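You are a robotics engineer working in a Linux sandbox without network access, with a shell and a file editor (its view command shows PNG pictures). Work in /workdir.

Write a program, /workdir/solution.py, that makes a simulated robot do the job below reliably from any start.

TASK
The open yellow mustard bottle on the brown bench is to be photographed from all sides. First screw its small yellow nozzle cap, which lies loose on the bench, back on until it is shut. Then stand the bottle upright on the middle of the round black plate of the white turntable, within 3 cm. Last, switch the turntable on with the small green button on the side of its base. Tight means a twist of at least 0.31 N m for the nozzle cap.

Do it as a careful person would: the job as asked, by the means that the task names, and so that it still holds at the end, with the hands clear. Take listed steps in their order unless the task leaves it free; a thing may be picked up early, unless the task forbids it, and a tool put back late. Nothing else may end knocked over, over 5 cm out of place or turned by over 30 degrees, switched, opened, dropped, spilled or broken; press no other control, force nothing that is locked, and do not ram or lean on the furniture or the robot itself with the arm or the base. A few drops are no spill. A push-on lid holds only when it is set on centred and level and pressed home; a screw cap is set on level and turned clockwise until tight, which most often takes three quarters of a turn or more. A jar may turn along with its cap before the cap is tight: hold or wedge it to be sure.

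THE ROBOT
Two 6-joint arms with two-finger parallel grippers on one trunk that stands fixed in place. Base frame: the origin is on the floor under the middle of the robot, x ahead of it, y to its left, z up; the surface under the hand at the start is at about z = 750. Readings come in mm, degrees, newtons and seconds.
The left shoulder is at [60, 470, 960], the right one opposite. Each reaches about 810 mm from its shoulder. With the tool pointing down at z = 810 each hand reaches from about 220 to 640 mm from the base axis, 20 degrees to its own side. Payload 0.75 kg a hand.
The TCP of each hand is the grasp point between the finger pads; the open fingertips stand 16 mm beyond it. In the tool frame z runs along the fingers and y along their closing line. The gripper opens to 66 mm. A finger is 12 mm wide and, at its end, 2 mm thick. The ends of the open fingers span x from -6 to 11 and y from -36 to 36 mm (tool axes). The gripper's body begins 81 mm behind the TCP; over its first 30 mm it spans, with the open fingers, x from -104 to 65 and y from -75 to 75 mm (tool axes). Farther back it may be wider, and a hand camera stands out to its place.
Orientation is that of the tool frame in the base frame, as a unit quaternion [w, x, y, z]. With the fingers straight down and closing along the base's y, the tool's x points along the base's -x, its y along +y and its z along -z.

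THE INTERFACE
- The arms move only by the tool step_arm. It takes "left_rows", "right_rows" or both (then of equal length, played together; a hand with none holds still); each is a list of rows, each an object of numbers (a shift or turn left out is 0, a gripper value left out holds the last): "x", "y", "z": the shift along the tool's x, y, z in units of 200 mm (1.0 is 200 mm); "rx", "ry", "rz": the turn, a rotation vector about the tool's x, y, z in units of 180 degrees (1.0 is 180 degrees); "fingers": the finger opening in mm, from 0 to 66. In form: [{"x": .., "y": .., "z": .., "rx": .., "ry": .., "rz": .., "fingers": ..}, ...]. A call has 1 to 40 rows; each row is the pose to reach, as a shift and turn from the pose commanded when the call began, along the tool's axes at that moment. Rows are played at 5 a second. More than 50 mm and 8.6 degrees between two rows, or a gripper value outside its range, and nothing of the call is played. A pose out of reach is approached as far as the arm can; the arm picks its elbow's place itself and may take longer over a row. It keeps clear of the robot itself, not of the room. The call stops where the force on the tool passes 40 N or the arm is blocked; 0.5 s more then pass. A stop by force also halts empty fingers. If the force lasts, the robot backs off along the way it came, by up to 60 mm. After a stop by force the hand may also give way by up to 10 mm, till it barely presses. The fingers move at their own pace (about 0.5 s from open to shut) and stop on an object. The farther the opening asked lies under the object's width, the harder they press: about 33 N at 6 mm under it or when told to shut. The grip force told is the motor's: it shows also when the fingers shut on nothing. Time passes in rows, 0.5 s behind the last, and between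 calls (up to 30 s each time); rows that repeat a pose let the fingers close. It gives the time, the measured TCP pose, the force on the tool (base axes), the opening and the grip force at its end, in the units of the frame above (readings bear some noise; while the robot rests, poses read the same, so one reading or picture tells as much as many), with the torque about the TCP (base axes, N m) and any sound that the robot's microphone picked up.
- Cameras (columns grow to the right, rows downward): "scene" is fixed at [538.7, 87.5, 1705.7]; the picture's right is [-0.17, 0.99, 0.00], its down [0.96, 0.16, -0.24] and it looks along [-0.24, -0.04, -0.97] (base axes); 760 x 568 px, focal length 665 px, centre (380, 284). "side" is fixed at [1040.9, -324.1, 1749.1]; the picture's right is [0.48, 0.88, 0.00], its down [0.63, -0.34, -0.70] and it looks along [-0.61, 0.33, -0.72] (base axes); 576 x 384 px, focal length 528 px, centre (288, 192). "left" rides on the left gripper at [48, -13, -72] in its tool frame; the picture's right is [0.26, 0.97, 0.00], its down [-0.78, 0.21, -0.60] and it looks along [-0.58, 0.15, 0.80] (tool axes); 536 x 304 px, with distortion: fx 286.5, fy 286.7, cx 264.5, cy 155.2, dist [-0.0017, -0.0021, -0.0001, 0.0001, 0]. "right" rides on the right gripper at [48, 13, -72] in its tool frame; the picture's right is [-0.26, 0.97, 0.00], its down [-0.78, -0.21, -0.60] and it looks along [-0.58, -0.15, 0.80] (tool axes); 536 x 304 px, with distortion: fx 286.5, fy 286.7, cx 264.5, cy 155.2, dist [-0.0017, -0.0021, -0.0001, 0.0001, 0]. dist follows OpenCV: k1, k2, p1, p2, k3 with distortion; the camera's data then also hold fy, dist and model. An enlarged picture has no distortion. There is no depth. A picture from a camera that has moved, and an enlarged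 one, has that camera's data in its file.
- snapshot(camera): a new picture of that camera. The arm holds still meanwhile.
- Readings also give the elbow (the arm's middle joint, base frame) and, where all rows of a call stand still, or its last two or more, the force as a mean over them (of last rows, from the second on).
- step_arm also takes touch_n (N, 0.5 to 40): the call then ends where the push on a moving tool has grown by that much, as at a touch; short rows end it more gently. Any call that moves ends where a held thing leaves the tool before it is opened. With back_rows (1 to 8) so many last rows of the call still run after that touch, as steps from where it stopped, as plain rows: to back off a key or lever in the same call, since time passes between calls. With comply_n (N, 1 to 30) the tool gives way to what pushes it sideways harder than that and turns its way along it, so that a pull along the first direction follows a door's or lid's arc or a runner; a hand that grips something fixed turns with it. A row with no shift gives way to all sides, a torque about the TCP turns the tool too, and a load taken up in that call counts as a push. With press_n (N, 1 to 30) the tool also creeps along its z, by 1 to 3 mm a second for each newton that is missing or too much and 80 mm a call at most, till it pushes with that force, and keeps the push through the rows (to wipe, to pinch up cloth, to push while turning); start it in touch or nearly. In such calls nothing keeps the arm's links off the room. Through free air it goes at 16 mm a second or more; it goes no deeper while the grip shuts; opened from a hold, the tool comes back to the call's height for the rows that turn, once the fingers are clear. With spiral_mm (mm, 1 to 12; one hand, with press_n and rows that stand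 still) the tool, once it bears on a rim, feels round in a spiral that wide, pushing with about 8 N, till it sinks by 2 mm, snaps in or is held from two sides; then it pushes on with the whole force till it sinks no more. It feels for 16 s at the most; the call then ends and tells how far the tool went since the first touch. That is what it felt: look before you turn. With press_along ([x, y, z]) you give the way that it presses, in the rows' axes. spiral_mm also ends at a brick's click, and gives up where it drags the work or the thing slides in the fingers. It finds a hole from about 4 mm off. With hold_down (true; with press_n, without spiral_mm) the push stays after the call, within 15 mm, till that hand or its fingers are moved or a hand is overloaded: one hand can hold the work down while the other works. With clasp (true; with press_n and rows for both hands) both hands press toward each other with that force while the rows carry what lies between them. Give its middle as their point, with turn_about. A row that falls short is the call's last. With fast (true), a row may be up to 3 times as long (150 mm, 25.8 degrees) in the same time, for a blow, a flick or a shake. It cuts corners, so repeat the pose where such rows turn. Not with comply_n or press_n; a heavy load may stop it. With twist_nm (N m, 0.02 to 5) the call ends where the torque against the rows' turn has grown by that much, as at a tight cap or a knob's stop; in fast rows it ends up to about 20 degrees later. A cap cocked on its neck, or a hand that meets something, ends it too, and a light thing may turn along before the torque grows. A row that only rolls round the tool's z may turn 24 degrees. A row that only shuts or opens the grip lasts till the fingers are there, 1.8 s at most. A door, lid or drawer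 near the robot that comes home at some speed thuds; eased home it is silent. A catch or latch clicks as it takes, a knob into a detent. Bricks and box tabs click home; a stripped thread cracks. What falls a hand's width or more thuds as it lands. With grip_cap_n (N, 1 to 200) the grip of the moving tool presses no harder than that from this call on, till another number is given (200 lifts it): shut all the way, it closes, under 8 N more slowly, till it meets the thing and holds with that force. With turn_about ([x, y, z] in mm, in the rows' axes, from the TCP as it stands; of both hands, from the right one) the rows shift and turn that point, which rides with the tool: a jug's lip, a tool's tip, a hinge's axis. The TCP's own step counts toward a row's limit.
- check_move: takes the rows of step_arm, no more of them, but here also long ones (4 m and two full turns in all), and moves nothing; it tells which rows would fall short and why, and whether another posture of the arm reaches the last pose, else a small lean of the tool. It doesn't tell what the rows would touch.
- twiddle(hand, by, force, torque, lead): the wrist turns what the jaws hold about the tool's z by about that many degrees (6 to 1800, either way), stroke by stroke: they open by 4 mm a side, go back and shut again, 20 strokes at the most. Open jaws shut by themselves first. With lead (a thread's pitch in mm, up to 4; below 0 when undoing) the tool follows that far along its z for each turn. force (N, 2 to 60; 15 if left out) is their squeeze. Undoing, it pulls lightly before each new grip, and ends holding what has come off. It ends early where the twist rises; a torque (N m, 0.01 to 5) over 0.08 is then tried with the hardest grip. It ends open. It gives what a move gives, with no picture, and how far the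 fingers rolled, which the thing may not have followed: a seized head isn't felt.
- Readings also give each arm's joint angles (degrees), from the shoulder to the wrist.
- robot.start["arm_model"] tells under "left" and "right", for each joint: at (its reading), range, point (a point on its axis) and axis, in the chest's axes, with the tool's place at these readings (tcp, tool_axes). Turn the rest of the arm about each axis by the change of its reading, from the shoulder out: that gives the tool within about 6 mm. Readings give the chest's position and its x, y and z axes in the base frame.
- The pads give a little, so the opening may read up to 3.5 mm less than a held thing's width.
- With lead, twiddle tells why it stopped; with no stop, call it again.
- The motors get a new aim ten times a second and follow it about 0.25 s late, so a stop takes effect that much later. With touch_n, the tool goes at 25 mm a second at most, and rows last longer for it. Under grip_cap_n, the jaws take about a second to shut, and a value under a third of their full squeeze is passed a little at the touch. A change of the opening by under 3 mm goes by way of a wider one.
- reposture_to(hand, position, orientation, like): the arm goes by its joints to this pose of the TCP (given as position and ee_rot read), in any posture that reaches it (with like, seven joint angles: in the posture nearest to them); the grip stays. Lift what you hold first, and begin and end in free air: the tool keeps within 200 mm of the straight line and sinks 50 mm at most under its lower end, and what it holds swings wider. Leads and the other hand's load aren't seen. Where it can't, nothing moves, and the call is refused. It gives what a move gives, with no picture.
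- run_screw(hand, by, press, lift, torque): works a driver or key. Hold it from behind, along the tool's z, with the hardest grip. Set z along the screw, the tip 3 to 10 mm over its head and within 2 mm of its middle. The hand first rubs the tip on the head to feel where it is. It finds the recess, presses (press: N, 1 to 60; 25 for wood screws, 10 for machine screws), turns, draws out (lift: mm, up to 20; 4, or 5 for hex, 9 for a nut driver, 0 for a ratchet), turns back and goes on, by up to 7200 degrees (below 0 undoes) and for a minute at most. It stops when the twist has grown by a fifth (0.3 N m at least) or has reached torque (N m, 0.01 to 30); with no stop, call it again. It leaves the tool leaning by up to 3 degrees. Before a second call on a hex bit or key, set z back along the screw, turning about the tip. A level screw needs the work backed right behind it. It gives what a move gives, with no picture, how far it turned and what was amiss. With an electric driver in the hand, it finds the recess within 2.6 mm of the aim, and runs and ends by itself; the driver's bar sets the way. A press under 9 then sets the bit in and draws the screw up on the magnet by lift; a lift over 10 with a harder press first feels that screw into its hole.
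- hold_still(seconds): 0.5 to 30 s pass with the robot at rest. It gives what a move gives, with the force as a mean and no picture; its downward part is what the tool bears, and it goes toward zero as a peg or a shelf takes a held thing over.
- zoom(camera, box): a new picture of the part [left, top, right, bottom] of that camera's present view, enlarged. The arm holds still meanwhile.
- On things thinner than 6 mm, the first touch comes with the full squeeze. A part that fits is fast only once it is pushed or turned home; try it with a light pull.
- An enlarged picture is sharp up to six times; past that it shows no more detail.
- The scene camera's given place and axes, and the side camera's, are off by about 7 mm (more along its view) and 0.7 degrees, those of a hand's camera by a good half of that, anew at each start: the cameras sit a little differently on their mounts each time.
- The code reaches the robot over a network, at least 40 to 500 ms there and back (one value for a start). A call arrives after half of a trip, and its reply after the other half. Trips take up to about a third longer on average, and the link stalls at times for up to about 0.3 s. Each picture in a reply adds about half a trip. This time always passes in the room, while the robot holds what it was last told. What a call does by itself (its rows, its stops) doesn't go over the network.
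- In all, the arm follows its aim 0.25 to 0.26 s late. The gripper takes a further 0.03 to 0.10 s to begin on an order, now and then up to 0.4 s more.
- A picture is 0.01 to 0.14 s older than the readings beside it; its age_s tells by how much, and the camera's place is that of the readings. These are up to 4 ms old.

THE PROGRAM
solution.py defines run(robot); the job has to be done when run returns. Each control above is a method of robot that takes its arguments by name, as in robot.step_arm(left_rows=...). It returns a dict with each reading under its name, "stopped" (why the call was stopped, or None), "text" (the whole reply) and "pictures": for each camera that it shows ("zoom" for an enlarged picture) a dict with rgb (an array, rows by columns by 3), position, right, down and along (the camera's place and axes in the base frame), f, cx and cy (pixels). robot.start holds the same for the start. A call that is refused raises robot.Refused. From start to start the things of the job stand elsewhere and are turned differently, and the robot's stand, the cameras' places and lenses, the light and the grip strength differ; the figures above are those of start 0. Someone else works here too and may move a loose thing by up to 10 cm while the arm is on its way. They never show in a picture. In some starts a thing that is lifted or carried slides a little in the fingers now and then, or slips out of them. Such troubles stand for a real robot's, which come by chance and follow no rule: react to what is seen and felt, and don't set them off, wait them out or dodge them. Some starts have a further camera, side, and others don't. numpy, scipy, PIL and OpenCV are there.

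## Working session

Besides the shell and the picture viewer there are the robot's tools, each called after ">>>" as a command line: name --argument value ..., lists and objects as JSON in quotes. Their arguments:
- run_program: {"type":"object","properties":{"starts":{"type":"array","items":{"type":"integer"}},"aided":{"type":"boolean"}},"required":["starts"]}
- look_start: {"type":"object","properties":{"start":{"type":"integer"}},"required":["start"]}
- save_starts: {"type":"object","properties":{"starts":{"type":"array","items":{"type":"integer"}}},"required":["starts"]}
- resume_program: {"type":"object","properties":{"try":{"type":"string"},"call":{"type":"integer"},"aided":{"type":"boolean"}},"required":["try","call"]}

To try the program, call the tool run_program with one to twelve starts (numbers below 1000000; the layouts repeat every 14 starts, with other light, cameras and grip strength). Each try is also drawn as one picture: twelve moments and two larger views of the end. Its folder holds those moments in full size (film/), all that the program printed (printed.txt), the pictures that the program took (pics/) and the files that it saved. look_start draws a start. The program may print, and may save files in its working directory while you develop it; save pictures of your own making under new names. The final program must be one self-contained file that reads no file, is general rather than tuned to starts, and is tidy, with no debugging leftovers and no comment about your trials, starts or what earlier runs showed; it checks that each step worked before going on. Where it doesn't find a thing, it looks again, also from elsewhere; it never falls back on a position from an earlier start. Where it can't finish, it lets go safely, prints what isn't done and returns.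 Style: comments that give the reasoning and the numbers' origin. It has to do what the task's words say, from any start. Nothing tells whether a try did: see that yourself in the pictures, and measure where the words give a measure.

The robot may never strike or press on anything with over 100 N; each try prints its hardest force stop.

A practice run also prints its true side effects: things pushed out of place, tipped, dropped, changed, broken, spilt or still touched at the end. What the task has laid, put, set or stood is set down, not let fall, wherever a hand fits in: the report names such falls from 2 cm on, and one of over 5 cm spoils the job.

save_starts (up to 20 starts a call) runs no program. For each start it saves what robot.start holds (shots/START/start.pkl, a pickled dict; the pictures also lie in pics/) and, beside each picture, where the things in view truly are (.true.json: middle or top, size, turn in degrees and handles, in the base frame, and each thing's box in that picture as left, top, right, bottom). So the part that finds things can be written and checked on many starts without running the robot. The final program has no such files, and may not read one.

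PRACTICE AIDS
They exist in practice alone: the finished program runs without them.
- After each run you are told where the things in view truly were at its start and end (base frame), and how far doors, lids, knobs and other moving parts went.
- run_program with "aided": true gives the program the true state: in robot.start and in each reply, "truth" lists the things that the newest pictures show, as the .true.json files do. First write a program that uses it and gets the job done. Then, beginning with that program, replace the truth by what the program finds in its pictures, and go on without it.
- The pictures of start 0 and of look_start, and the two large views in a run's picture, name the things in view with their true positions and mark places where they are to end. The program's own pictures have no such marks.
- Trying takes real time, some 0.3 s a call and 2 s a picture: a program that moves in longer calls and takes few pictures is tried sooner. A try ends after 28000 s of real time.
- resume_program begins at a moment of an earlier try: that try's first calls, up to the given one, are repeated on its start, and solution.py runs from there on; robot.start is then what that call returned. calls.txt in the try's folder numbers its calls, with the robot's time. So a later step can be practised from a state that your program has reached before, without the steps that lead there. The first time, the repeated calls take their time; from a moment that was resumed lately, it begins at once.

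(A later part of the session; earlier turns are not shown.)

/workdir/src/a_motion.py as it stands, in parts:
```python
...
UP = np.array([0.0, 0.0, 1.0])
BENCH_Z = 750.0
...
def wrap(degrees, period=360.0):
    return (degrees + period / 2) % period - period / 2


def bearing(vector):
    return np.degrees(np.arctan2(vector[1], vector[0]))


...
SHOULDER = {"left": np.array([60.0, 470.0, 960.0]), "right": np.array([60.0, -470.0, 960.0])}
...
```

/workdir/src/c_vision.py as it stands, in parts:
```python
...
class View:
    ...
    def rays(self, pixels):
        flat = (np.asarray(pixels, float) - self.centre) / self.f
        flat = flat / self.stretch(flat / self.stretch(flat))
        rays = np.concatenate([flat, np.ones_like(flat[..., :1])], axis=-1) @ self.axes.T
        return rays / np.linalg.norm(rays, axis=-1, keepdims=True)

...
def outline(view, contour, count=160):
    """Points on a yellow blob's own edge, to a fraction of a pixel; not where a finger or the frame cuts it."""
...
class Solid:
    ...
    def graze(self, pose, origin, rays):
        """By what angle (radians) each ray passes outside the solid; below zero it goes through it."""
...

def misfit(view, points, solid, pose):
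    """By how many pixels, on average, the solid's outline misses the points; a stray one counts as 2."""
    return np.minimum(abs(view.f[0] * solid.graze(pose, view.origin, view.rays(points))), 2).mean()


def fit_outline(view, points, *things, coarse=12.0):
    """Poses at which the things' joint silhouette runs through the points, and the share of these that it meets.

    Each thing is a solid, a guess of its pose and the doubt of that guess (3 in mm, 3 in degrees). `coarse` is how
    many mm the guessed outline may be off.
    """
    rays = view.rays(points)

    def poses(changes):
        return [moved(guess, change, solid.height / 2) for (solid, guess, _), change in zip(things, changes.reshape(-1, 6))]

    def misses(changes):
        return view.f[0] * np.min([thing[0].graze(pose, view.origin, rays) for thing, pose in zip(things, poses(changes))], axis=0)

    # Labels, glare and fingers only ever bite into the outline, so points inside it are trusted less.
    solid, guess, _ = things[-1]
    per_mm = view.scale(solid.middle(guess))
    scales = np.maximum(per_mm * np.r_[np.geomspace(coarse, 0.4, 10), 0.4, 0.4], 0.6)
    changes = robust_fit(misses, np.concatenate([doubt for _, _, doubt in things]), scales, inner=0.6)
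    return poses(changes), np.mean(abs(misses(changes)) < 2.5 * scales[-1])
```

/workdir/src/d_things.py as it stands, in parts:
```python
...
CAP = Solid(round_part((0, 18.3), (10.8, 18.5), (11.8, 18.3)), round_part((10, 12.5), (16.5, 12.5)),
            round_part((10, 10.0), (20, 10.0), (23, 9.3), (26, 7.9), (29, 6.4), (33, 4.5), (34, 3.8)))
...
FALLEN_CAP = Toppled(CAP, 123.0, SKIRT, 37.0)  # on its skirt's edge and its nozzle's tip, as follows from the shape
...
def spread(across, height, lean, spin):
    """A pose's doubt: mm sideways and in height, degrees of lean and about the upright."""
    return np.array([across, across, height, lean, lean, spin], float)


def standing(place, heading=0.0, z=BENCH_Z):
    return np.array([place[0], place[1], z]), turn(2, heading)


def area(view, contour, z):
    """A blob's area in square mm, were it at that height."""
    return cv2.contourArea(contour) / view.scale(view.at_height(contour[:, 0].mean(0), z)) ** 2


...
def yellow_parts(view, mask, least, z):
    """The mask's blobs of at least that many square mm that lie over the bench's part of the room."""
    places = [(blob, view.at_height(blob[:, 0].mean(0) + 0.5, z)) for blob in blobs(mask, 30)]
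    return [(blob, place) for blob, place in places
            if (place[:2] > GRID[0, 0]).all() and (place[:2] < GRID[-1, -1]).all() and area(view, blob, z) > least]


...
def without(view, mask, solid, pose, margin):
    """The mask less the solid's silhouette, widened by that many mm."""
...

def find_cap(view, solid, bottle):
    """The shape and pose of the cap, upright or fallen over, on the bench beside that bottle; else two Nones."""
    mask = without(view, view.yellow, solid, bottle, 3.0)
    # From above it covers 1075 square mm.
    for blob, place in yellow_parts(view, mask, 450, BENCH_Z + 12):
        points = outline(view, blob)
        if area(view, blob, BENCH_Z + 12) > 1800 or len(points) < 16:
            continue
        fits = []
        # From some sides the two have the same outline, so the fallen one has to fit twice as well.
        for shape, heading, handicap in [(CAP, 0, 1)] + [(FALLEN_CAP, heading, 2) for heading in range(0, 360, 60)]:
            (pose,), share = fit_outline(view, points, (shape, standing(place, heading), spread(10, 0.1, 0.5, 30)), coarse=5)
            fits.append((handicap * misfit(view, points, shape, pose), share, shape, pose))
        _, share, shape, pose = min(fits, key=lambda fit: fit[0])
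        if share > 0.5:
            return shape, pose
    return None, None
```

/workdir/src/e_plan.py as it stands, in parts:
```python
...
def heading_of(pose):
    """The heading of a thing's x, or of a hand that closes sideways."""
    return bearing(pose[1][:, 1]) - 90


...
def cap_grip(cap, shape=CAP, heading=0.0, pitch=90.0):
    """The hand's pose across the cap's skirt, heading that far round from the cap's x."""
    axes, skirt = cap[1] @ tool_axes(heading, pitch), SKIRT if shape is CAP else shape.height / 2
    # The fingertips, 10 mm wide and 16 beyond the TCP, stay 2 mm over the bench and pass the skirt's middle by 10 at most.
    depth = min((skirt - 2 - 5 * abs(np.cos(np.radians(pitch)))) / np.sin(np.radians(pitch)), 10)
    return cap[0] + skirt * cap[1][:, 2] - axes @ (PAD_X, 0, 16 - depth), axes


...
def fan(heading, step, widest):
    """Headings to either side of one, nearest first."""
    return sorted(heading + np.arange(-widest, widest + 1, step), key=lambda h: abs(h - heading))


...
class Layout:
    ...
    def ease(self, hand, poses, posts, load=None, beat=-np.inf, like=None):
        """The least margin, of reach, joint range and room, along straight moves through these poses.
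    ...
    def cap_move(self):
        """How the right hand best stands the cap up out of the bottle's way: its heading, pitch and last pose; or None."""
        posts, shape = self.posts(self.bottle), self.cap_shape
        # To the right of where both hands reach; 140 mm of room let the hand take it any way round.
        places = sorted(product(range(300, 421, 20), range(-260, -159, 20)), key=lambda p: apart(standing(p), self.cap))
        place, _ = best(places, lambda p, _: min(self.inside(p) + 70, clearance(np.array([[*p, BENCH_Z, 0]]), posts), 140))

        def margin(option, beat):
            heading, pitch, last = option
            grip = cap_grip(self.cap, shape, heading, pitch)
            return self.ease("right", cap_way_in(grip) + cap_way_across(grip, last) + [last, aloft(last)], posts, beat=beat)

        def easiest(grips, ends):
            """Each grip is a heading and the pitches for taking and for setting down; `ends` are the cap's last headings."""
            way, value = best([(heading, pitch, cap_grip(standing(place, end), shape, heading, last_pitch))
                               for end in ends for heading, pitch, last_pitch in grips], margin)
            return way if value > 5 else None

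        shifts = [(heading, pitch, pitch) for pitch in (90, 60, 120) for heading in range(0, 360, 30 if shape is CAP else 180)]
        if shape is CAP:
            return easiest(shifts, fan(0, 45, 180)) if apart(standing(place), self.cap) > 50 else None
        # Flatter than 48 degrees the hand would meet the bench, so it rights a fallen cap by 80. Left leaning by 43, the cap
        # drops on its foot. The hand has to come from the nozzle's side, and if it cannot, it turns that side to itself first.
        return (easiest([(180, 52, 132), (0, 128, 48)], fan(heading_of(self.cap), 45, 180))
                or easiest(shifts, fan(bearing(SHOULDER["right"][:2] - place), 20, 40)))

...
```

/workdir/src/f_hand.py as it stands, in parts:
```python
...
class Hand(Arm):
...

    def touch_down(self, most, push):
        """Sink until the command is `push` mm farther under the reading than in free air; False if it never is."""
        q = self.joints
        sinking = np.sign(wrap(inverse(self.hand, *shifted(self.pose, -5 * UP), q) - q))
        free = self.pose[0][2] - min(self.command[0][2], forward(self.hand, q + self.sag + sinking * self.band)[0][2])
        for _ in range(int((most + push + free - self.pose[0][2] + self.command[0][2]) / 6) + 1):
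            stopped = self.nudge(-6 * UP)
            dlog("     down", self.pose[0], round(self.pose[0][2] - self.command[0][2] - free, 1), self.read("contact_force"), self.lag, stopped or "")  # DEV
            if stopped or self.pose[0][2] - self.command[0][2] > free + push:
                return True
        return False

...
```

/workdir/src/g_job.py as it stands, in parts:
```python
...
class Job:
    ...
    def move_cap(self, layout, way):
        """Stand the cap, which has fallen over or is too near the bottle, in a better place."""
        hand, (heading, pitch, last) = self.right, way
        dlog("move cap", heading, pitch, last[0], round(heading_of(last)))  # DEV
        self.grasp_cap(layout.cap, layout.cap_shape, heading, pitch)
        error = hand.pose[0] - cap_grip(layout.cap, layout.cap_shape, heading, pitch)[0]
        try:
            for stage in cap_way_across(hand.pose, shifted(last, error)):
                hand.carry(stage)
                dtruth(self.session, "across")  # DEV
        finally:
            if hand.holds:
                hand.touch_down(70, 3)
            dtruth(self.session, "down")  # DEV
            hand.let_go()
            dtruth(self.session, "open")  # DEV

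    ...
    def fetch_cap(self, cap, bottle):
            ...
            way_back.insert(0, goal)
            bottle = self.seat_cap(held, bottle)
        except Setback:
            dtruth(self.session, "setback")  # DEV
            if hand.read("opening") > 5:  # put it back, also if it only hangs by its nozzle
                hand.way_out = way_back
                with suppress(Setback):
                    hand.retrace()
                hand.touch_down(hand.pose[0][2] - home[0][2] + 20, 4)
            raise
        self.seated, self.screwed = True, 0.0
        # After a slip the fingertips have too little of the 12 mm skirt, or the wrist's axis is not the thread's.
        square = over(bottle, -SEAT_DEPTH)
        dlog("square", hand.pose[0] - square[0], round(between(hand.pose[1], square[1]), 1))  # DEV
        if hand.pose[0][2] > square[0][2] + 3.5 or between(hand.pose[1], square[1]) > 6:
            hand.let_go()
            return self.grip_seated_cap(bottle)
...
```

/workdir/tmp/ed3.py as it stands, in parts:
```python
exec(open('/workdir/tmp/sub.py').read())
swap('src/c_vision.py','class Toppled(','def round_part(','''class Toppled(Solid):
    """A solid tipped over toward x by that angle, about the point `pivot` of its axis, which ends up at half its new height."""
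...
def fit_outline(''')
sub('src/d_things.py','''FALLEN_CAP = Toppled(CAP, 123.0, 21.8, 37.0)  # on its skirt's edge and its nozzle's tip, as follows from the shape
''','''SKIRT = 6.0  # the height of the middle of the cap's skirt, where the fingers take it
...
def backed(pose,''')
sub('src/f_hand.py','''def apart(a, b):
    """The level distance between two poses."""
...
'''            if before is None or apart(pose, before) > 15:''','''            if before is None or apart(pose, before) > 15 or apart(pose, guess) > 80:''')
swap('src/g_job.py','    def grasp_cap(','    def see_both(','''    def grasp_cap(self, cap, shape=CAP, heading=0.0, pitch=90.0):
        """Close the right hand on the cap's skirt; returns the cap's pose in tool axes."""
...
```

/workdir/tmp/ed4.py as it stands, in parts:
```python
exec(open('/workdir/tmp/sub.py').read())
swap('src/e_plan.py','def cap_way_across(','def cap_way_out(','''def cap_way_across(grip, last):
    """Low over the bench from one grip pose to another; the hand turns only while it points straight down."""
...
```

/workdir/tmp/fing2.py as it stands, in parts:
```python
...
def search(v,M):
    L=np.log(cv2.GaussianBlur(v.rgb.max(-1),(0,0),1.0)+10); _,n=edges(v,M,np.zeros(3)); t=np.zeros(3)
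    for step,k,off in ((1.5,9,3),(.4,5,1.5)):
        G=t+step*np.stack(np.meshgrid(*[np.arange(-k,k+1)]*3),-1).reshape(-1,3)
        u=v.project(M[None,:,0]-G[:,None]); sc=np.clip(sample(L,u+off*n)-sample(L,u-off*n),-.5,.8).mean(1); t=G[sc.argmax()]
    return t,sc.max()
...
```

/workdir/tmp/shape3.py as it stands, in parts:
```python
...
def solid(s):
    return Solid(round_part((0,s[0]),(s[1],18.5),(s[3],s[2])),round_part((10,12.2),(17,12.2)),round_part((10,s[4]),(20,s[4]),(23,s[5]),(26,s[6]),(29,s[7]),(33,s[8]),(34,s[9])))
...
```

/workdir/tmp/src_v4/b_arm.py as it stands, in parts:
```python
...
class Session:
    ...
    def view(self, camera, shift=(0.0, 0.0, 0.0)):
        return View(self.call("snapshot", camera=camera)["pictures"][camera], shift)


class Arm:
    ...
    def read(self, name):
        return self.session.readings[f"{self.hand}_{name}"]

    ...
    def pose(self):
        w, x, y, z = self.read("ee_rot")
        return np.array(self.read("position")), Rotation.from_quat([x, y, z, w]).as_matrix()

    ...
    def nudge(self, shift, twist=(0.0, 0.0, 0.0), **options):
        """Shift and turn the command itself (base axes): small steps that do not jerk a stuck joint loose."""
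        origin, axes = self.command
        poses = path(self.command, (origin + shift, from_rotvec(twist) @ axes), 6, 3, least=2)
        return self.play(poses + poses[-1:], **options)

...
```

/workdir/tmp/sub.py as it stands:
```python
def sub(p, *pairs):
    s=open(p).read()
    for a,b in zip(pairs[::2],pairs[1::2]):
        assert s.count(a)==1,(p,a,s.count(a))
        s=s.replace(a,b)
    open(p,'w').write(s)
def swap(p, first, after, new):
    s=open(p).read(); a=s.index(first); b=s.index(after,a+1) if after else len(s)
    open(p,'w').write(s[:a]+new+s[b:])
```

```bash
cd /workdir && cat > tmp/ed5.py <<'EOF'
exec(open('tmp/sub.py').read())
swap('src/c_vision.py','def misfit(','def fit_outline(','''def misfit(view, points, solid, pose):
    """How unevenly, in pixels, the solid's outline misses the points; blur alone would widen or narrow it evenly."""
    return np.clip(view.f[0] * solid.graze(pose, view.origin, view.rays(points)), -2.5, 2.5).std()


''')
swap('src/d_things.py','def find_cap(',None,'''def fit_cap(view, points, shape, guess):
    """The misfit of the cap in that shape, the share of the points that its outline meets, and its pose."""
    (pose,), share = fit_outline(view, points, (shape, guess, spread(10, 0.1, 0.5, 10)), coarse=5)
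    return misfit(view, points, shape, pose), share, pose


def find_cap(view, solid, bottle):
    """The shape and pose of the cap, upright or fallen over, on the bench beside that bottle; else two Nones."""
    mask = without(view, view.yellow, solid, bottle, 3.0)
    # From above it covers 1075 square mm.
    for blob, place in yellow_parts(view, mask, 450, BENCH_Z + 12):
        points = outline(view, blob)
        if area(view, blob, BENCH_Z + 12) > 1800 or len(points) < 16:
            continue
        shape, fit = CAP, fit_cap(view, points, CAP, standing(place))
        # Upright it fits to 0.35 px. From some sides the two shapes look much alike, so the fallen one has to fit far better.
        if fit[0] > 0.45:
            fits = [fit_cap(view, points, FALLEN_CAP, standing(place, heading)) for heading in range(0, 360, 20)]
            fallen = min(fits, key=lambda other: other[0])
            if 1.8 * fallen[0] < fit[0]:
                shape, fit = FALLEN_CAP, fallen
        if fit[1] > 0.5:
            return shape, fit[2]
    return None, None
''')
sub('src/e_plan.py','''            grip = cap_grip(self.cap, shape, heading, pitch)
            return self.ease(''','''            grip = cap_grip(self.cap, shape, heading, pitch)
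            if abs(wrap(heading_of(last) - heading_of(grip))) > 150:  # near half a turn, the wrist might go the other way round
                return -np.inf
            return self.ease(''',
'''or easiest(shifts, fan(bearing(SHOULDER["right"][:2] - place), 20, 40)))''','''or easiest(shifts, fan(bearing(SHOULDER["right"][:2] - place) + 70, 20, 20)))''')
sub('src/f_hand.py','def touch_down(self, most, push):','def touch_down(self, most, push, step=6.0):',
'+ self.command[0][2]) / 6) + 1):','+ self.command[0][2]) / step) + 1):','self.nudge(-6 * UP)','self.nudge(-step * UP)')
sub('src/g_job.py','hand.touch_down(70, 3)','hand.touch_down(70, 1.5, step=2.5)')
EOF
python3 tmp/ed5.py && ./build.sh tmp/e25.py && grep -n "down " runs/046_start141/log.txt | head -60
```

```text
1840 solution.py
30:[31]      down [ 298.5 -252.8  787.2] -1.4 [-0.7, 1.9, 6.5] [-0.2  0.1 -0.3 -0.2  0.5  0.1] 
31:[32]      down [ 296.9 -253.2  780.5] -2.1 [-3.4, -0.1, 6.2] [-0.2  0.  -0.6 -0.5  0.4  0.4] 
32:[33]      down [ 297.5 -252.9  779.4] 2.8 [-12.8, -9.3, 24.4] [ 0.2  0.8 -0.7  0.2 -0.4  0.1] 
34:[34]      down [ 298.1 -250.3  779.5] -0.3 [1.3, 0.9, 0.6] [0. 0. 0. 0. 0. 0.] stopped in row 3 (right hand): the force on the tool passed its limit at 40 N (the readings are from after the stop); the commanded pose is now the measured one
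35:[35]    T down noz [307.0, -257.0, 772.0] y168.0 t74 | mus [444.0, -171.0, 830.0] y180.0 t0 [-137.  -86.  -58.]
78:[71]      down [282.3 -13.  877.9] -2.5 [-2.1, -2.4, 1.1] [ 0.  -0.7 -0.6  0.4  0.  -0.3] 
79:[72]      down [283.2 -11.6 873.5] -0.9 [1.7, 1.1, 2.7] [ 0.1 -0.7 -0.4  0.1  0.2 -0.2] 
80:[73]      down [281.8 -12.6 865.8] -2.6 [-1.1, -3.9, 0.3] [-0.1 -0.7 -0.5  0.4  0.  -0.5] 
81:[74]      down [282.  -12.4 861. ] -1.4 [-0.8, 0.5, 2.0] [ 0.  -0.7 -0.3  0.2 -0.4 -0.1] 
82:[75]      down [282.2 -12.3 855.9] -0.5 [0.3, 1.4, 1.5] [ 0.  -0.7 -0.3  0.2 -0.4  0. ] 
83:[76]      down [282.4 -11.7 849.8] -0.6 [0.1, 1.8, 1.9] [-0.  -0.8 -0.1  0.6 -0.4 -0.5] 
84:[77]      down [282.9 -10.3 849.1] 4.7 [0.6, 1.3, 5.6] [ 0.1 -0.2 -0.  -0.1 -0.5 -0.2] 
85:[78]      down [283.3  -7.8 847.8] 9.4 [-0.6, 0.6, 9.1] [ 0.   0.2  0.1 -0.3 -0.2 -0.6] 
86:[79]      down [284.2  -6.3 847.4] 15.0 [-1.2, -1.3, 15.4] [-0.1  0.7  0.3  0.1 -0.3 -0.9] 
87:[80]    T down noz [307.0, -279.0, 763.0] y-169.0 t123 | mus [287.0, -6.0, 830.0] y-94.0 t0 [  20. -273.  -67.]
```

```bash
cd /workdir && python3 - <<'EOF'
import glob,re,numpy as np
# free-air lag excess during long descents with the cap (right hand)
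for d in sorted(glob.glob('runs/04[56]_*')):
    seq=[]
    for l in open(d+'/log.txt'):
        m=re.search(r'\]\s+down \[([^]]*)\] (\S+) \[([^]]*)\]',l)
        if m:
            p=[float(v) for v in m.group(1).split()]; seq.append((p[2],float(m.group(2)),float(m.group(3).split(',')[2])))
        elif 'TEXT' not in l:
            if len(seq)>2 and seq[-1][0]<800: print(d[5:],' '.join(f'{z:.0f}:{e}/{f:.0f}' for z,e,f in seq))
            seq=[]
EOF
```

```text
045_start147 809:-1.0/5 803:-1.6/5 798:-0.8/6 791:-1.0/5 786:-0.2/5 781:1.0/4 777:2.6/11 777:8.4/19
046_start136 790:0.4/5 784:0.8/6 784:6.5/18
046_start136 789:-0.4/6 783:0.1/6 777:-0.4/5 772:0.4/8 771:5.9/24
046_start136 790:0.2/6 784:-0.3/6 778:0.4/7 778:5.6/17
046_start137 776:-0.3/8 773:2.4/16 772:8.1/25
046_start137 788:0.2/6 782:0.1/7 776:0.3/7 772:1.9/13 771:7.5/26
046_start139 782:0.9/4 775:0.1/6 774:4.7/14
046_start139 791:-0.2/5 784:-1.4/7 779:-0.4/6 772:-0.7/6 767:0.2/9 767:6.0/19
046_start141 787:-1.4/6 780:-2.1/6 779:2.8/24 780:-0.3/1
046_start142 830:-4.1/1 830:1.8/6 824:2.0/6 818:2.2/6 812:2.4/7 805:1.7/5 800:2.0/6 794:2.1/6 788:2.5/6 781:1.7/6 779:4.9/15
046_start142 781:-0.7/5 776:-0.0/5 769:-0.7/6 768:4.1/17
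046_start143 790:0.9/4 784:0.6/5 778:1.0/4 775:3.7/8
046_start145 784:0.1/6 779:0.4/6 773:0.8/8 773:6.7/16
046_start145 793:-1.9/6 786:-2.3/6 780:-2.5/5 775:-1.9/7 774:3.5/16
046_start145 790:-0.3/6 784:-1.0/6 778:-0.6/5 774:1.2/10 773:6.6/17
046_start145 782:-0.3/5 776:-0.2/5 771:0.7/11 771:6.1/21
046_start147 785:-0.2/6 779:-0.6/6 773:-0.2/6 772:5.0/17
046_start147 786:0.2/6 780:0.2/6 774:0.0/6 769:1.8/9 767:5.7/19
046_start147 785:0.1/6 780:0.5/6 774:0.6/6 773:5.6/23
046_start147 787:0.5/7 781:0.4/6 773:-1.6/5 770:2.2/17 770:7.8/33
046_start147 785:-1.4/6 780:-1.1/5 774:-0.8/7 773:4.3/18
```

```bash
cd /workdir && python3 - <<'EOF'
exec(open('tmp/sub.py').read())
sub('src/g_job.py','hand.touch_down(70, 1.5, step=2.5)','hand.touch_down(70, 3, step=3)',
'hand.touch_down(hand.pose[0][2] - home[0][2] + 20, 4)','hand.touch_down(hand.pose[0][2] - home[0][2] + 20, 3, step=3)')
EOF
./build.sh tmp/e25.py
```

```text
1840 solution.py
```

>>> run_program --starts '[136,139,141,142,145,147]' --aided true

```text
start 136: the program ran to its end; ended at 134 s after 109 calls; force stops 0; side effects: none; picture: runs/047_start136/film.png
truly, at the start (base frame, mm): mustard bottle middle [316.0, -46.0, 830.0], turned 180.0 degrees; photo turntable top [520.0, 200.0, 797.0], turned 0.0 degrees; turntable button middle [423.0, 142.0, 769.0], slid to -0.0 (shut 0.0, open 2.0); nozzle cap middle [319.0, -130.0, 767.0], turned -180.0 degrees; turntable plate middle [520.0, 200.0, 793.0], turned to -0.0 degrees (shut 0.0, open 90.0); photo turntable middle [520.0, 200.0, 768.0], turned -90.0 degrees; soup can middle [539.0, -230.0, 801.0], turned 180.0 degrees; battery pack middle [626.0, 200.0, 769.0], turned -90.0 degrees
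truly, at the end (base frame, mm): mustard bottle middle [316.0, -46.0, 830.0], turned 180.0 degrees; photo turntable top [520.0, 200.0, 797.0], turned 0.0 degrees; nozzle cap middle [359.0, -268.0, 767.0], turned -116.0 degrees
truly, parts that move: turntable button slides from 0 (shut) to 2 (open) mm: -0 at the start, -0 to -0 on the way, -0 at the end; turntable plate turns from 0 (shut) to 90 (open) degrees: -0 at the start, -0 to -0 on the way, -0 at the end
inject 1 45 False
inject 2 45 True
upright again after step 4
Not done: the cap is not screwed tight.
Not done: the bottle is not on the plate's middle.
Not done: the turntable is not switched on.

start 139: the program ran to its end; ended at 96 s after 80 calls; force stops 0; side effects: none; picture: runs/047_start139/film.png
truly, at the start (base frame, mm): mustard bottle middle [377.0, 12.0, 830.0], turned 180.0 degrees; photo turntable top [570.0, 150.0, 797.0], turned 0.0 degrees; turntable button middle [473.0, 92.0, 769.0], slid to -0.0 (shut 0.0, open 2.0); nozzle cap middle [351.0, -180.0, 767.0], turned 180.0 degrees; turntable plate middle [570.0, 150.0, 793.0], turned to -0.0 degrees (shut 0.0, open 90.0); photo turntable middle [570.0, 150.0, 768.0], turned -90.0 degrees
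truly, at the end (base frame, mm): mustard bottle middle [377.0, 12.0, 830.0], turned 180.0 degrees; photo turntable top [570.0, 150.0, 797.0], turned 0.0 degrees
truly, parts that move: turntable button slides from 0 (shut) to 2 (open) mm: -0 at the start, -0 to -0 on the way, -0 at the end; turntable plate turns from 0 (shut) to 90 (open) degrees: -0 at the start, -0 to -0 on the way, -0 at the end
inject 1 45 False
upright again after step 3
Not done: the cap is not screwed tight.
Not done: the bottle is not on the plate's middle.
Not done: the turntable is not switched on.

start 141: the program ran to its end; ended at 94 s after 80 calls; force stops 0; side effects: mustard bottle/cap is still touched; picture: runs/047_start141/film.png
truly, at the start (base frame, mm): mustard bottle middle [444.0, -171.0, 830.0], turned 180.0 degrees; photo turntable top [470.0, 100.0, 797.0], turned 0.0 degrees; turntable button middle [373.0, 42.0, 769.0], slid to -0.0 (shut 0.0, open 2.0); turntable plate middle [470.0, 100.0, 793.0], turned to -0.0 degrees (shut 0.0, open 90.0); photo turntable middle [470.0, 100.0, 768.0], turned -90.0 degrees; battery pack middle [576.0, 100.0, 769.0], turned -90.0 degrees; nozzle cap middle [299.0, -230.0, 767.0], turned 180.0 degrees; soup can middle [519.0, -330.0, 801.0], turned 180.0 degrees
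truly, at the end (base frame, mm): mustard bottle middle [444.0, -171.0, 830.0], turned 180.0 degrees; photo turntable top [470.0, 100.0, 797.0], turned 0.0 degrees; turntable button middle [373.0, 42.0, 769.0], slid to -0.0 (shut 0.0, open 2.0); soup can middle [519.0, -330.0, 801.0], turned 180.0 degrees
truly, parts that move: turntable button slides from 0 (shut) to 2 (open) mm: -0 at the start, -0 to -0 on the way, -0 at the end; turntable plate turns from 0 (shut) to 90 (open) degrees: -0 at the start, -0 to -0 on the way, -0 at the end
inject 1 25 False
Setback: the right arm did not get where it was sent.
upright again after step 3
Not done: the cap is not screwed tight.
Not done: the bottle is not on the plate's middle.
Not done: the turntable is not switched on.

start 142: the program ran to its end; ended at 99 s after 91 calls; force stops 0; side effects: none; picture: runs/047_start142/film.png
truly, at the start (base frame, mm): mustard bottle middle [510.0, -114.0, 830.0], turned 180.0 degrees; photo turntable top [470.0, 150.0, 797.0], turned 0.0 degrees; turntable button middle [373.0, 92.0, 769.0], slid to -0.0 (shut 0.0, open 2.0); turntable plate middle [470.0, 150.0, 793.0], turned to -0.0 degrees (shut 0.0, open 90.0); photo turntable middle [470.0, 150.0, 768.0], turned -90.0 degrees; nozzle cap middle [400.0, -100.0, 767.0], turned 180.0 degrees; battery pack middle [576.0, 150.0, 769.0], turned -90.0 degrees; soup can middle [620.0, -200.0, 801.0], turned 180.0 degrees
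truly, at the end (base frame, mm): mustard bottle middle [510.0, -114.0, 830.0], turned 180.0 degrees; photo turntable top [470.0, 150.0, 797.0], turned 0.0 degrees; turntable button middle [373.0, 92.0, 769.0], slid to -0.0 (shut 0.0, open 2.0); nozzle cap middle [364.0, -255.0, 767.0], turned -141.0 degrees
truly, parts that move: turntable button slides from 0 (shut) to 2 (open) mm: -0 at the start, -0 to -0 on the way, -0 at the end; turntable plate turns from 0 (shut) to 90 (open) degrees: -0 at the start, -0 to -0 on the way, -0 at the end
inject 1 37 False
Setback: the right arm did not get where it was sent.
inject 2 45 False
upright again after step 3
Not done: the cap is not screwed tight.
Not done: the bottle is not on the plate's middle.
Not done: the turntable is not switched on.

start 145: the program ran to its end; ended at 217 s after 179 calls; force stops 1, the hardest at 47 N; side effects: soup tomato was pushed out of place; picture: runs/047_start145/film.png
truly, at the start (base frame, mm): mustard bottle middle [370.0, 26.0, 830.0], turned 180.0 degrees; photo turntable top [520.0, 200.0, 797.0], turned 0.0 degrees; turntable button middle [423.0, 142.0, 769.0], slid to -0.0 (shut 0.0, open 2.0); turntable plate middle [520.0, 200.0, 793.0], turned to -0.0 degrees (shut 0.0, open 90.0); photo turntable middle [520.0, 200.0, 768.0], turned -90.0 degrees; nozzle cap middle [308.0, -130.0, 767.0], turned 180.0 degrees; battery pack middle [626.0, 200.0, 769.0], turned -90.0 degrees; soup can middle [528.0, -230.0, 801.0], turned 180.0 degrees
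truly, at the end (base frame, mm): mustard bottle middle [370.0, 26.0, 830.0], turned 180.0 degrees; photo turntable top [520.0, 200.0, 797.0], turned 0.0 degrees; turntable button middle [423.0, 142.0, 769.0], slid to -0.0 (shut 0.0, open 2.0)
truly, parts that move: turntable button slides from 0 (shut) to 2 (open) mm: -0 at the start, -0 to -0 on the way, -0 at the end; turntable plate turns from 0 (shut) to 90 (open) degrees: -0 at the start, -0 to -0 on the way, -0 at the end
inject 1 45 False
inject 2 45 True
Setback: the right arm was stopped: stopped in row 3 (right hand): the force on the tool passed its limit at 47 N (the readings are from after the stop); the commanded pose is now the measured one.
upright again after step 6
Not done: the cap is not screwed tight.
Not done: the bottle is not on the plate's middle.
Not done: the turntable is not switched on.

start 147: the program ran to its end; ended at 135 s after 109 calls; force stops 0; side effects: none; picture: runs/047_start147/film.png
truly, at the start (base frame, mm): mustard bottle middle [391.0, -55.0, 830.0], turned 180.0 degrees; photo turntable top [470.0, 150.0, 797.0], turned 0.0 degrees; turntable button middle [373.0, 92.0, 769.0], slid to -0.0 (shut 0.0, open 2.0); nozzle cap middle [287.0, -180.0, 767.0], turned -180.0 degrees; turntable plate middle [470.0, 150.0, 793.0], turned to -0.0 degrees (shut 0.0, open 90.0); photo turntable middle [470.0, 150.0, 768.0], turned -90.0 degrees; soup can middle [507.0, -280.0, 801.0], turned 180.0 degrees; battery pack middle [576.0, 150.0, 769.0], turned -90.0 degrees
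truly, at the end (base frame, mm): mustard bottle middle [391.0, -55.0, 830.0], turned 180.0 degrees; photo turntable top [470.0, 150.0, 797.0], turned 0.0 degrees; turntable button middle [373.0, 92.0, 769.0], slid to -0.0 (shut 0.0, open 2.0); nozzle cap middle [359.0, -234.0, 767.0], turned 137.0 degrees; soup can middle [507.0, -280.0, 801.0], turned 180.0 degrees
truly, parts that move: turntable button slides from 0 (shut) to 2 (open) mm: -0 at the start, -0 to -0 on the way, -0 at the end; turntable plate turns from 0 (shut) to 90 (open) degrees: -0 at the start, -0 to -0 on the way, -0 at the end
inject 1 45 False
inject 2 45 True
upright again after step 4
Not done: the cap is not screwed tight.
Not done: the bottle is not on the plate's middle.
Not done: the turntable is not switched on.
```

```bash
cd /workdir; for s in 141 142; do echo == $s; grep -v "steer\|  fit" runs/047_start$s/log.txt | cut -c1-200 | head -60; done
```

```text
== 141
[1]    mv r [ 261.8 -519.4 1076.6] err [ 1.8  0.6 -3.4] [0.3 1.1 0.3] q [-14 -28 113   0  96   1] 65.9 
[4]    mv l [ 262.4  520.6 1076.6] err [ 2.4  0.6 -3.4] [-0.3  1.1 -0.1] q [-14 -28 113   0  96   1] 66.2 
[6] survey (array([ 451., -177.,  750.]), -1) (array([ 304., -236.,  750.]), 0) (array([480.,  95., 797.]), -1)  0
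[6] INJECT
[6] move cap 120 125 [ 300.  -261.8  775. ] 90
[7]    mv r [ 285.6 -206.1 1055.1] err [-0.2 -1.8 -4.9] [-0.3  0.3 -0.6] q [ 65   9  87 -29 105 -57] 65.9 
[8]    mv r [ 284.3 -204.2  905.5] err [-1.5  0.1 -1.7] [0.1 0.1 0.4] q [ 65  17 105 -28  81 -45] 65.9 
[10]    mv r [ 301.3 -217.4  836.8] err [-0.5  1.4  1.3] [-0.2  0.1  0.2] q [ 63  25 109 -32  71 -40] 65.9 
[12]    mv r [ 294.  -202.1  785.9] err [ 2.2  3.7 -1.5] [ 0.3 -0.4  0.4] q [ 65  33 107 -32  66 -35] 65.9 
[14]    mv r [ 297.3 -219.6  767.9] err [-0.4 -4.3  0.3] [-0.4  0.1 -0.1] q [ 63  35 109 -34  63 -33] 65.9 
[21]    T closed 36.0 noz [298.0, -230.0, 768.0] y180.0 t0 | mus [444.0, -171.0, 830.0] y180.0 t0 [-146.  -59.  -62.]
[23]    mv r [ 296.4 -215.7  808.1] err [-0.4  0.   1.9] [-0.2 -0.2 -0.1] q [ 64  29 109 -33  68 -36] 36.0 
[24]    T across noz [298.0, -230.0, 809.0] y-180.0 t0 | mus [444.0, -171.0, 830.0] y180.0 t0 [-146.  -59.  -21.]
[25]    mv r [ 300.4 -249.6  831.8] err [2.1 1.6 1.9] [ 0.2 -0.6  0.3] q [ 43  10 125   0  44 -78] 36.0 
[26]    T across noz [305.0, -260.0, 828.0] y-175.0 t37 | mus [444.0, -171.0, 830.0] y180.0 t0 [-139.  -89.   -2.]
[27]    mv r [ 298.3 -251.   831.2] err [-0.   0.2  1.3] [ 0.3 -0.  -0.2] q [ 42  10 125   0  44 -48] 36.0 
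[28]    T across noz [297.0, -262.0, 828.0] y155.0 t37 | mus [444.0, -171.0, 830.0] y180.0 t0 [-147.  -91.   -2.]
[29]    mv r [ 297.4 -252.   795.5] err [-0.9 -0.8  0.6] [-0.1  0.2 -0.2] q [  20   18  142   86   39 -149] 36.0 
[30]    T across noz [305.0, -259.0, 787.0] y170.0 t78 | mus [444.0, -171.0, 830.0] y180.0 t0 [-139.  -88.  -43.]
[31]      down [ 296.8 -251.9  792. ] -0.5 [0.2, 1.5, 6.1] [-0.3  0.2 -0.2  0.1  0.4 -0.3] 
[32]      down [ 296.7 -252.3  787.9] -1.6 [1.6, 1.0, 5.7] [-0.2 -0.  -0.2 -0.4  0.4  0.5] 
[33]      down [ 295.4 -252.9  784.4] -2.1 [-3.7, -0.7, 6.4] [-0.1 -0.1 -0.3  0.2  0.2  0. ] 
[34]      down [ 295.2 -253.6  781.4] -2.1 [-6.1, -1.6, 7.3] [-0.  -0.  -0.3  0.3  0.3 -0.3] 
[35]      down [ 295.4 -253.6  779.7] -0.8 [-4.9, -1.4, 10.3] [ 0.   0.2 -0.3  0.6  0.2 -0.4] 
[36]      down [ 295.9 -252.8  779.5] 2.0 [-6.3, -5.9, 17.3] [ 0.1  0.6 -0.4  0.5 -0.1 -0.3] 
[37]      down [ 296.7 -251.9  779.2] 4.7 [-10.5, -7.2, 24.9] [ 0.1  1.  -0.5  0.3 -0.4 -0.3] 
[38]    T down noz [305.0, -259.0, 771.0] y170.0 t79 | mus [444.0, -171.0, 830.0] y180.0 t0 [-139.  -88.  -59.]
[41]    T open noz [305.0, -273.0, 763.0] y-168.0 t123 | mus [444.0, -171.0, 830.0] y180.0 t0 [-139. -102.  -67.]
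[43]    mv r [ 261.  -518.4 1072.1] err [ 1.   1.6 -7.9] [0.7 1.5 0.5] q [-14 -28 114   0  95   1] 66.0 
[44] survey (array([ 451., -177.,  750.]), -1) (array([ 311., -268.,  750.]), -96) (array([480.,  95., 797.]), -1) FALLEN 0
[44] capping margin -94.0
[44] better 41.0
[44] move cap 0 128 [ 298.9 -258.6  775. ] -51
[45]    mv r [ 304.7 -306.8 1056.3] err [-2.7  0.5 -3.7] [-0.   0.6 -0.2] q [  10  -22  121 -142  -74  -83] 66.0 
[46]    mv r [ 313.7 -310.3  913.3] err [ 6.3 -3.   2.6] [-0.2 -0.9 -0.5] q [   9   -9  139 -129  -50 -109] 66.0 
[48]    mv r [ 297.2 -277.5  830.7] err [ 0.1 -0.4 -0.1] [ 0.2 -0.2 -0.3] q [  17    7  143 -112  -38 -131] 66.0 
[50]    mv r [ 296.6 -281.2  784.8] err [-0.7  0.8 -1.4] [-0.2  0.3 -0. ] q [  16   18  143 -102  -36 -146] 66.0 
[52]    mv r [ 302.1 -264.7  771.4] err [6.5 2.4 2.4] [ 0.2 -0.6  0.2] q [  19   22  141  -95  -35 -151] 66.0 
[59]    T closed 35.5 noz [303.0, -274.0, 763.0] y-168.0 t122 | mus [444.0, -171.0, 830.0] y180.0 t0 [-141. -103.  -67.]
[61]    mv r [ 292.6 -268.2  809.9] err [-2.4 -0.1  2.4] [ 0.4 -0.4  0.1] q [  19   12  143 -106  -37 -138] 35.5 
[62]    T across noz [300.0, -273.0, 806.0] y-167.0 t122 | mus [444.0, -171.0, 830.0] y180.0 t0 [-144. -102.  -24.]
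[63]    mv r [ 284.4 -252.1  824.2] err [ 1.1  0.1 -1.9] [ 3.2  0.8 -0. ] q [  42    9  129 -175  -40  -52] 35.5 
[64]    T across noz [285.0, -257.0, 822.0] y177.0 t89 | mus [444.0, -171.0, 830.0] y180.0 t0 [-159.  -86.   -8.]
[65]    mv r [ 294.2 -241.8  825.2] err [10.9 10.4 -0.9] [ 4.7 -1.1 -2.4] q [  43   10  128 -176  -39  -88] 35.5 
[66]    T across noz [298.0, -246.0, 823.0] y-147.0 t89 | mus [444.0, -171.0, 830.0] y180.0 t0 [-146.  -75.   -7.]
[68]    mv r [  99.3 -155.2 1025.6] err [-184.    97.   234.5] [119.9  45.2 -72.4] q [  91  -33  161   28  -30 -165] 35.5 
[69]      down [  97.8 -157.8 1029. ] -5.1 [-0.1, 13.9, -5.1] [ -21.9   66.3  -42.6  -82.1 -111.2  -37.2] 
[70]      down [  97.6 -159.9 1029.7] -1.4 [0.0, 14.2, -2.8] [ -22.2   67.6  -42.9  -83.8 -111.9  -36.6] 
[71]      down [  95.3 -162.  1031.3] 3.2 [0.1, 12.8, -3.1] [ -23.5   69.   -43.1  -87.1 -112.1  -34.6] 
[72]    T down noz [100.0, -162.0, 1026.0] y-167.0 t137 | mus [444.0, -171.0, 830.0] y180.0 t0 [-344.    9.  196.]
[74]    TEXT step_arm heard: thud
[75]    T open noz [126.0, -152.0, 845.0] y-164.0 t123 | mus [444.0, -171.0, 830.0] y180.0 t0 [-318.   19.   15.]
[75] SETBACK the right arm did not get where it was sent
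[78]    mv r [ 261.2 -518.8 1072.6] err [ 1.2  1.2 -7.4] [0.3 1.5 0.6] q [-14 -28 114   0  95   1] 65.7 
[79] survey (array([ 451., -177.,  750.]), -1) None (array([480.,  95., 797.]), -1)  0
[80] survey (array([ 451., -177.,  750.]), -1) (array([ 362., -286.,  750.]), 0) (array([480.,  95., 797.]), -1)  0
== 142
[1]    mv r [ 264.1 -519.7 1077. ] err [ 4.1  0.3 -3. ] [0.3 0.9 0.3] q [-14 -28 113   0  95   1] 66.2 
[4]    mv l [ 262.8  520.3 1076.6] err [ 2.8  0.3 -3.4] [-0.3  1.2 -0.2] q [-14 -28 113   0  96   1] 66.0 
[6] survey (array([504., -98., 750.]), 1) (array([395., -83., 750.]), 0) (array([463., 166., 797.]), 0)  0
[6] INJECT
[6] move cap 180 125 [ 358.2 -240.   775. ] 0
[7]    mv r [ 357.4  -86.7 1052.1] err [-1.4 -3.5 -7.9] [-0.6  0.8 -0.7] q [  64   14   80  -32   74 -109] 66.2 
[8]    mv r [358.5 -84.  906.4] err [-0.3 -0.8 -0.8] [-0.4 -0.2  0.2] q [ 65  22  98 -41  52 -92] 66.2 
[10]    mv r [ 386.9 -121.   822.8] err [ 0.7  1.3 -0.5] [-0.1  0.1 -0.1] q [ 59  28 106 -54  39 -80] 66.2 
[12]    mv r [ 385.  -122.5  781.4] err [0.2 0.3 0.8] [ 0.1 -0.1 -0. ] q [ 59  34 107 -63  35 -69] 66.2 
[14]    mv r [ 403.2 -123.9  763.7] err [0.7 0.4 0.9] [0.4 0.2 0. ] q [ 57  37 105 -67  33 -66] 66.2 
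[19]    T closed 36.1 noz [400.0, -96.0, 767.0] y-179.0 t0 | mus [510.0, -114.0, 830.0] y180.0 t0 [-110.   18.  -63.]
[21]    mv r [ 406.5 -120.2  804.5] err [ 1.4  0.2 -0.1] [-0.4 -0.3  0.1] q [ 57  32 105 -59  36 -76] 36.2 
[22]    T across noz [403.0, -97.0, 809.0] y-178.0 t5 | mus [510.0, -114.0, 830.0] y180.0 t0 [-107.   17.  -21.]
[23]    mv r [ 378.3 -277.5  829.6] err [-0.8 -0.3  1.3] [ 0.  -0.5 -0.1] q [  31   17  114    0   48 -149] 36.1 
[24]    T across noz [388.0, -270.0, 825.0] y179.0 t30 | mus [510.0, -114.0, 830.0] y180.0 t0 [-122. -156.   -5.]
[26]    mv r [ 376.9 -276.4  830.9] err [-2.2  0.8  2.6] [   0.5   -0.8 -152.1] q [  32   17  114   -1   48 -176] 36.2 
[27]      down [ 377.6 -275.7  831.2] -6.0 [6.6, 3.0, -0.7] [  -0.9   -0.3   -1.2    1.2    0.4 -153.8] 
[28]      down [ 379.1 -274.7  831. ] -3.2 [4.0, 1.5, 1.2] [  -0.8   -0.1   -1.     1.     0.3 -153.5] 
[29]      down [ 380.3 -273.8  831. ] -0.2 [2.6, 1.0, 4.2] [  -0.8    0.3   -0.9    1.1    0.3 -153.6] 
[30]      down [ 381.2 -273.   830.3] 2.1 [1.5, 0.6, 5.9] [  -0.8    0.6   -0.7    1.     0.1 -153.6] 
[31]      down [ 381.6 -272.7  827.7] 2.5 [2.8, 0.4, 6.3] [  -0.9    0.6   -0.7    1.1    0.2 -153.6] 
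[32]      down [ 381.9 -272.7  825. ] 2.8 [2.8, 0.3, 5.8] [  -0.8    0.6   -0.6    1.1    0.1 -153.5] 
[33]      down [ 382.  -272.7  821.5] 2.3 [3.3, 2.2, 5.5] [  -0.8    0.5   -0.6    1.1    0.2 -153.5] 
[34]      down [ 382.4 -272.3  818.8] 2.6 [4.1, 0.6, 5.9] [  -0.9    0.5   -0.4    1.1    0.1 -153.5] 
[35]      down [ 382.6 -272.2  815.3] 2.1 [3.4, 2.2, 6.9] [  -0.9    0.4   -0.4    1.1    0.1 -153.6] 
[36]      down [ 382.8 -272.3  812.8] 2.6 [2.2, 2.4, 6.1] [  -0.8    0.4   -0.4    1.1    0.  -153.5] 
[37]      down [ 382.7 -271.9  809.9] 2.7 [1.0, 1.6, 6.8] [  -0.9    0.4   -0.3    1.1    0.  -153.6] 
[38]      down [ 383.  -271.6  806.6] 2.4 [2.3, 1.9, 5.8] [  -0.9    0.3   -0.3    1.1    0.  -153.6] 
[39]      down [ 383.2 -272.   804. ] 2.8 [3.1, 1.1, 5.6] [  -0.8    0.4   -0.3    1.2   -0.  -153.5] 
[40]      down [ 383.3 -271.9  800.5] 2.3 [3.4, 1.4, 6.7] [  -0.8    0.3   -0.2    1.2    0.  -153.5] 
[41]      down [ 383.2 -271.9  797.2] 2.0 [2.4, 1.7, 5.5] [  -0.8    0.2   -0.2    1.1   -0.1 -153.5] 
[42]      down [ 383.4 -271.6  794.1] 1.9 [3.0, 2.6, 5.4] [  -0.8    0.2   -0.1    1.1   -0.1 -153.5] 
[43]      down [ 383.7 -271.9  791.2] 2.0 [2.1, 1.9, 6.6] [  -0.8    0.2   -0.1    1.1   -0.1 -153.4] 
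[44]      down [ 383.4 -272.   788.1] 1.9 [0.1, 0.9, 5.1] [  -0.8    0.2   -0.2    1.2   -0.  -153.5] 
[45]      down [ 383.4 -271.9  785.5] 2.3 [0.2, -0.1, 6.0] [  -0.8    0.3   -0.1    1.2   -0.1 -153.5] 
[46]      down [ 383.3 -271.6  782.2] 2.0 [0.2, 0.0, 5.6] [  -0.9    0.2   -0.1    1.2   -0.1 -153.6] 
[47]      down [ 383.6 -271.7  779.1] 1.9 [0.4, 0.8, 5.9] [  -0.8    0.2   -0.1    1.2   -0.1 -153.5] 
[48]      down [ 383.8 -271.7  778.6] 4.4 [-2.0, -1.0, 11.7] [  -0.8    0.5   -0.     1.2   -0.5 -153.5] 
[49]    T down noz [390.0, -258.0, 774.0] y-154.0 t30 | mus [510.0, -114.0, 830.0] y180.0 t0 [-120. -144.  -56.]
[52]    T open noz [386.0, -264.0, 767.0] y-152.0 t0 | mus [510.0, -114.0, 830.0] y180.0 t0 [-124. -150.  -63.]
[52] SETBACK the right arm did not get where it was sent
[55]    mv r [ 261.7 -520.  1076.4] err [ 1.7  0.  -3.6] [0.1 1.1 0.7] q [-14 -28 113   0  96   0] 65.6 
[56] survey (array([504., -98., 750.]), -180) (array([ 383., -246.,  750.]), 0) (array([463., 166., 797.]), 0)  0
[56] INJECT
[56] move cap 0 90 [ 363.  -239.5  768. ] 10
[57]    mv r [ 324.3 -250.  1054.9] err [-1.6 -4.  -5.1] [-0.8  0.9 -0.1] q [40 -2 94  0 90 40] 65.6 
[58]    mv r [ 323.9 -245.6  897.6] err [-2.   0.4 -0.4] [-0.2  0.1 -0.1] q [ 40   6 115   0  59  41] 65.6 
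[60]    mv r [ 336.9 -271.8  817.6] err [-0.4  1.3  1.5] [ 0.3 -0.3  0.1] q [ 35  15 122   1  43  35] 65.6 
[62]    mv r [ 387.4 -276.3  789.8] err [ 0.2  0.3 -0.9] [-0.1  0.1  0.1] q [ 30  25 111   3  46  28] 65.6 
[64]    mv r [ 391.2 -270.6  768.4] err [ 1.1  0.5 -0.6] [ 0.2  0.1 -0.1] q [ 29  29 110   5  44  26] 65.6 
[67]    T closed 35.7 noz [387.0, -264.0, 768.0] y-152.0 t0 | mus [510.0, -114.0, 830.0] y180.0 t0 [-123. -150.  -62.]
[69]    mv r [ 393.2 -269.9  808.5] err [0.6 0.1 0. ] [ 0.1 -0.1  0.1] q [ 29  24 109   5  50  26] 35.7 
[70]    T across noz [388.0, -265.0, 808.0] y-152.0 t0 | mus [510.0, -114.0, 830.0] y180.0 t0 [-122. -151.  -22.]
[71]    mv r [ 368.6 -264.8  824.2] err [-1.1 -1.4  0.7] [ 0.   0.  -0.3] q [ 34  18 115   0  47  34] 35.7 
[72]    T across noz [364.0, -258.0, 824.0] y-152.0 t5 | mus [510.0, -114.0, 830.0] y180.0 t0 [-146. -144.   -6.]
[73]    mv r [ 368.6 -263.6  824.8] err [-1.1 -0.2  1.3] [ 0.  -0.2  0.4] q [ 34  18 114   0  47  23] 35.7 
[74]    T across noz [364.0, -257.0, 825.0] y-141.0 t5 | mus [510.0, -114.0, 830.0] y180.0 t0 [-146. -143.   -5.]
[75]    mv r [ 368.9 -263.3  787.3] err [-0.8  0.1 -1.2] [-0.2  0.2 -0. ] q [ 34  23 115   0  42  24] 35.7 
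[76]    T across noz [364.0, -256.0, 787.0] y-141.0 t4 | mus [510.0, -114.0, 830.0] y180.0 t0 [-146. -142.  -43.]
[77]      down [ 369.1 -263.3  784.4] 0.1 [1.7, 1.8, 6.0] [-0.2 -0.1 -0.   0.1 -0.3  0.2] 
```

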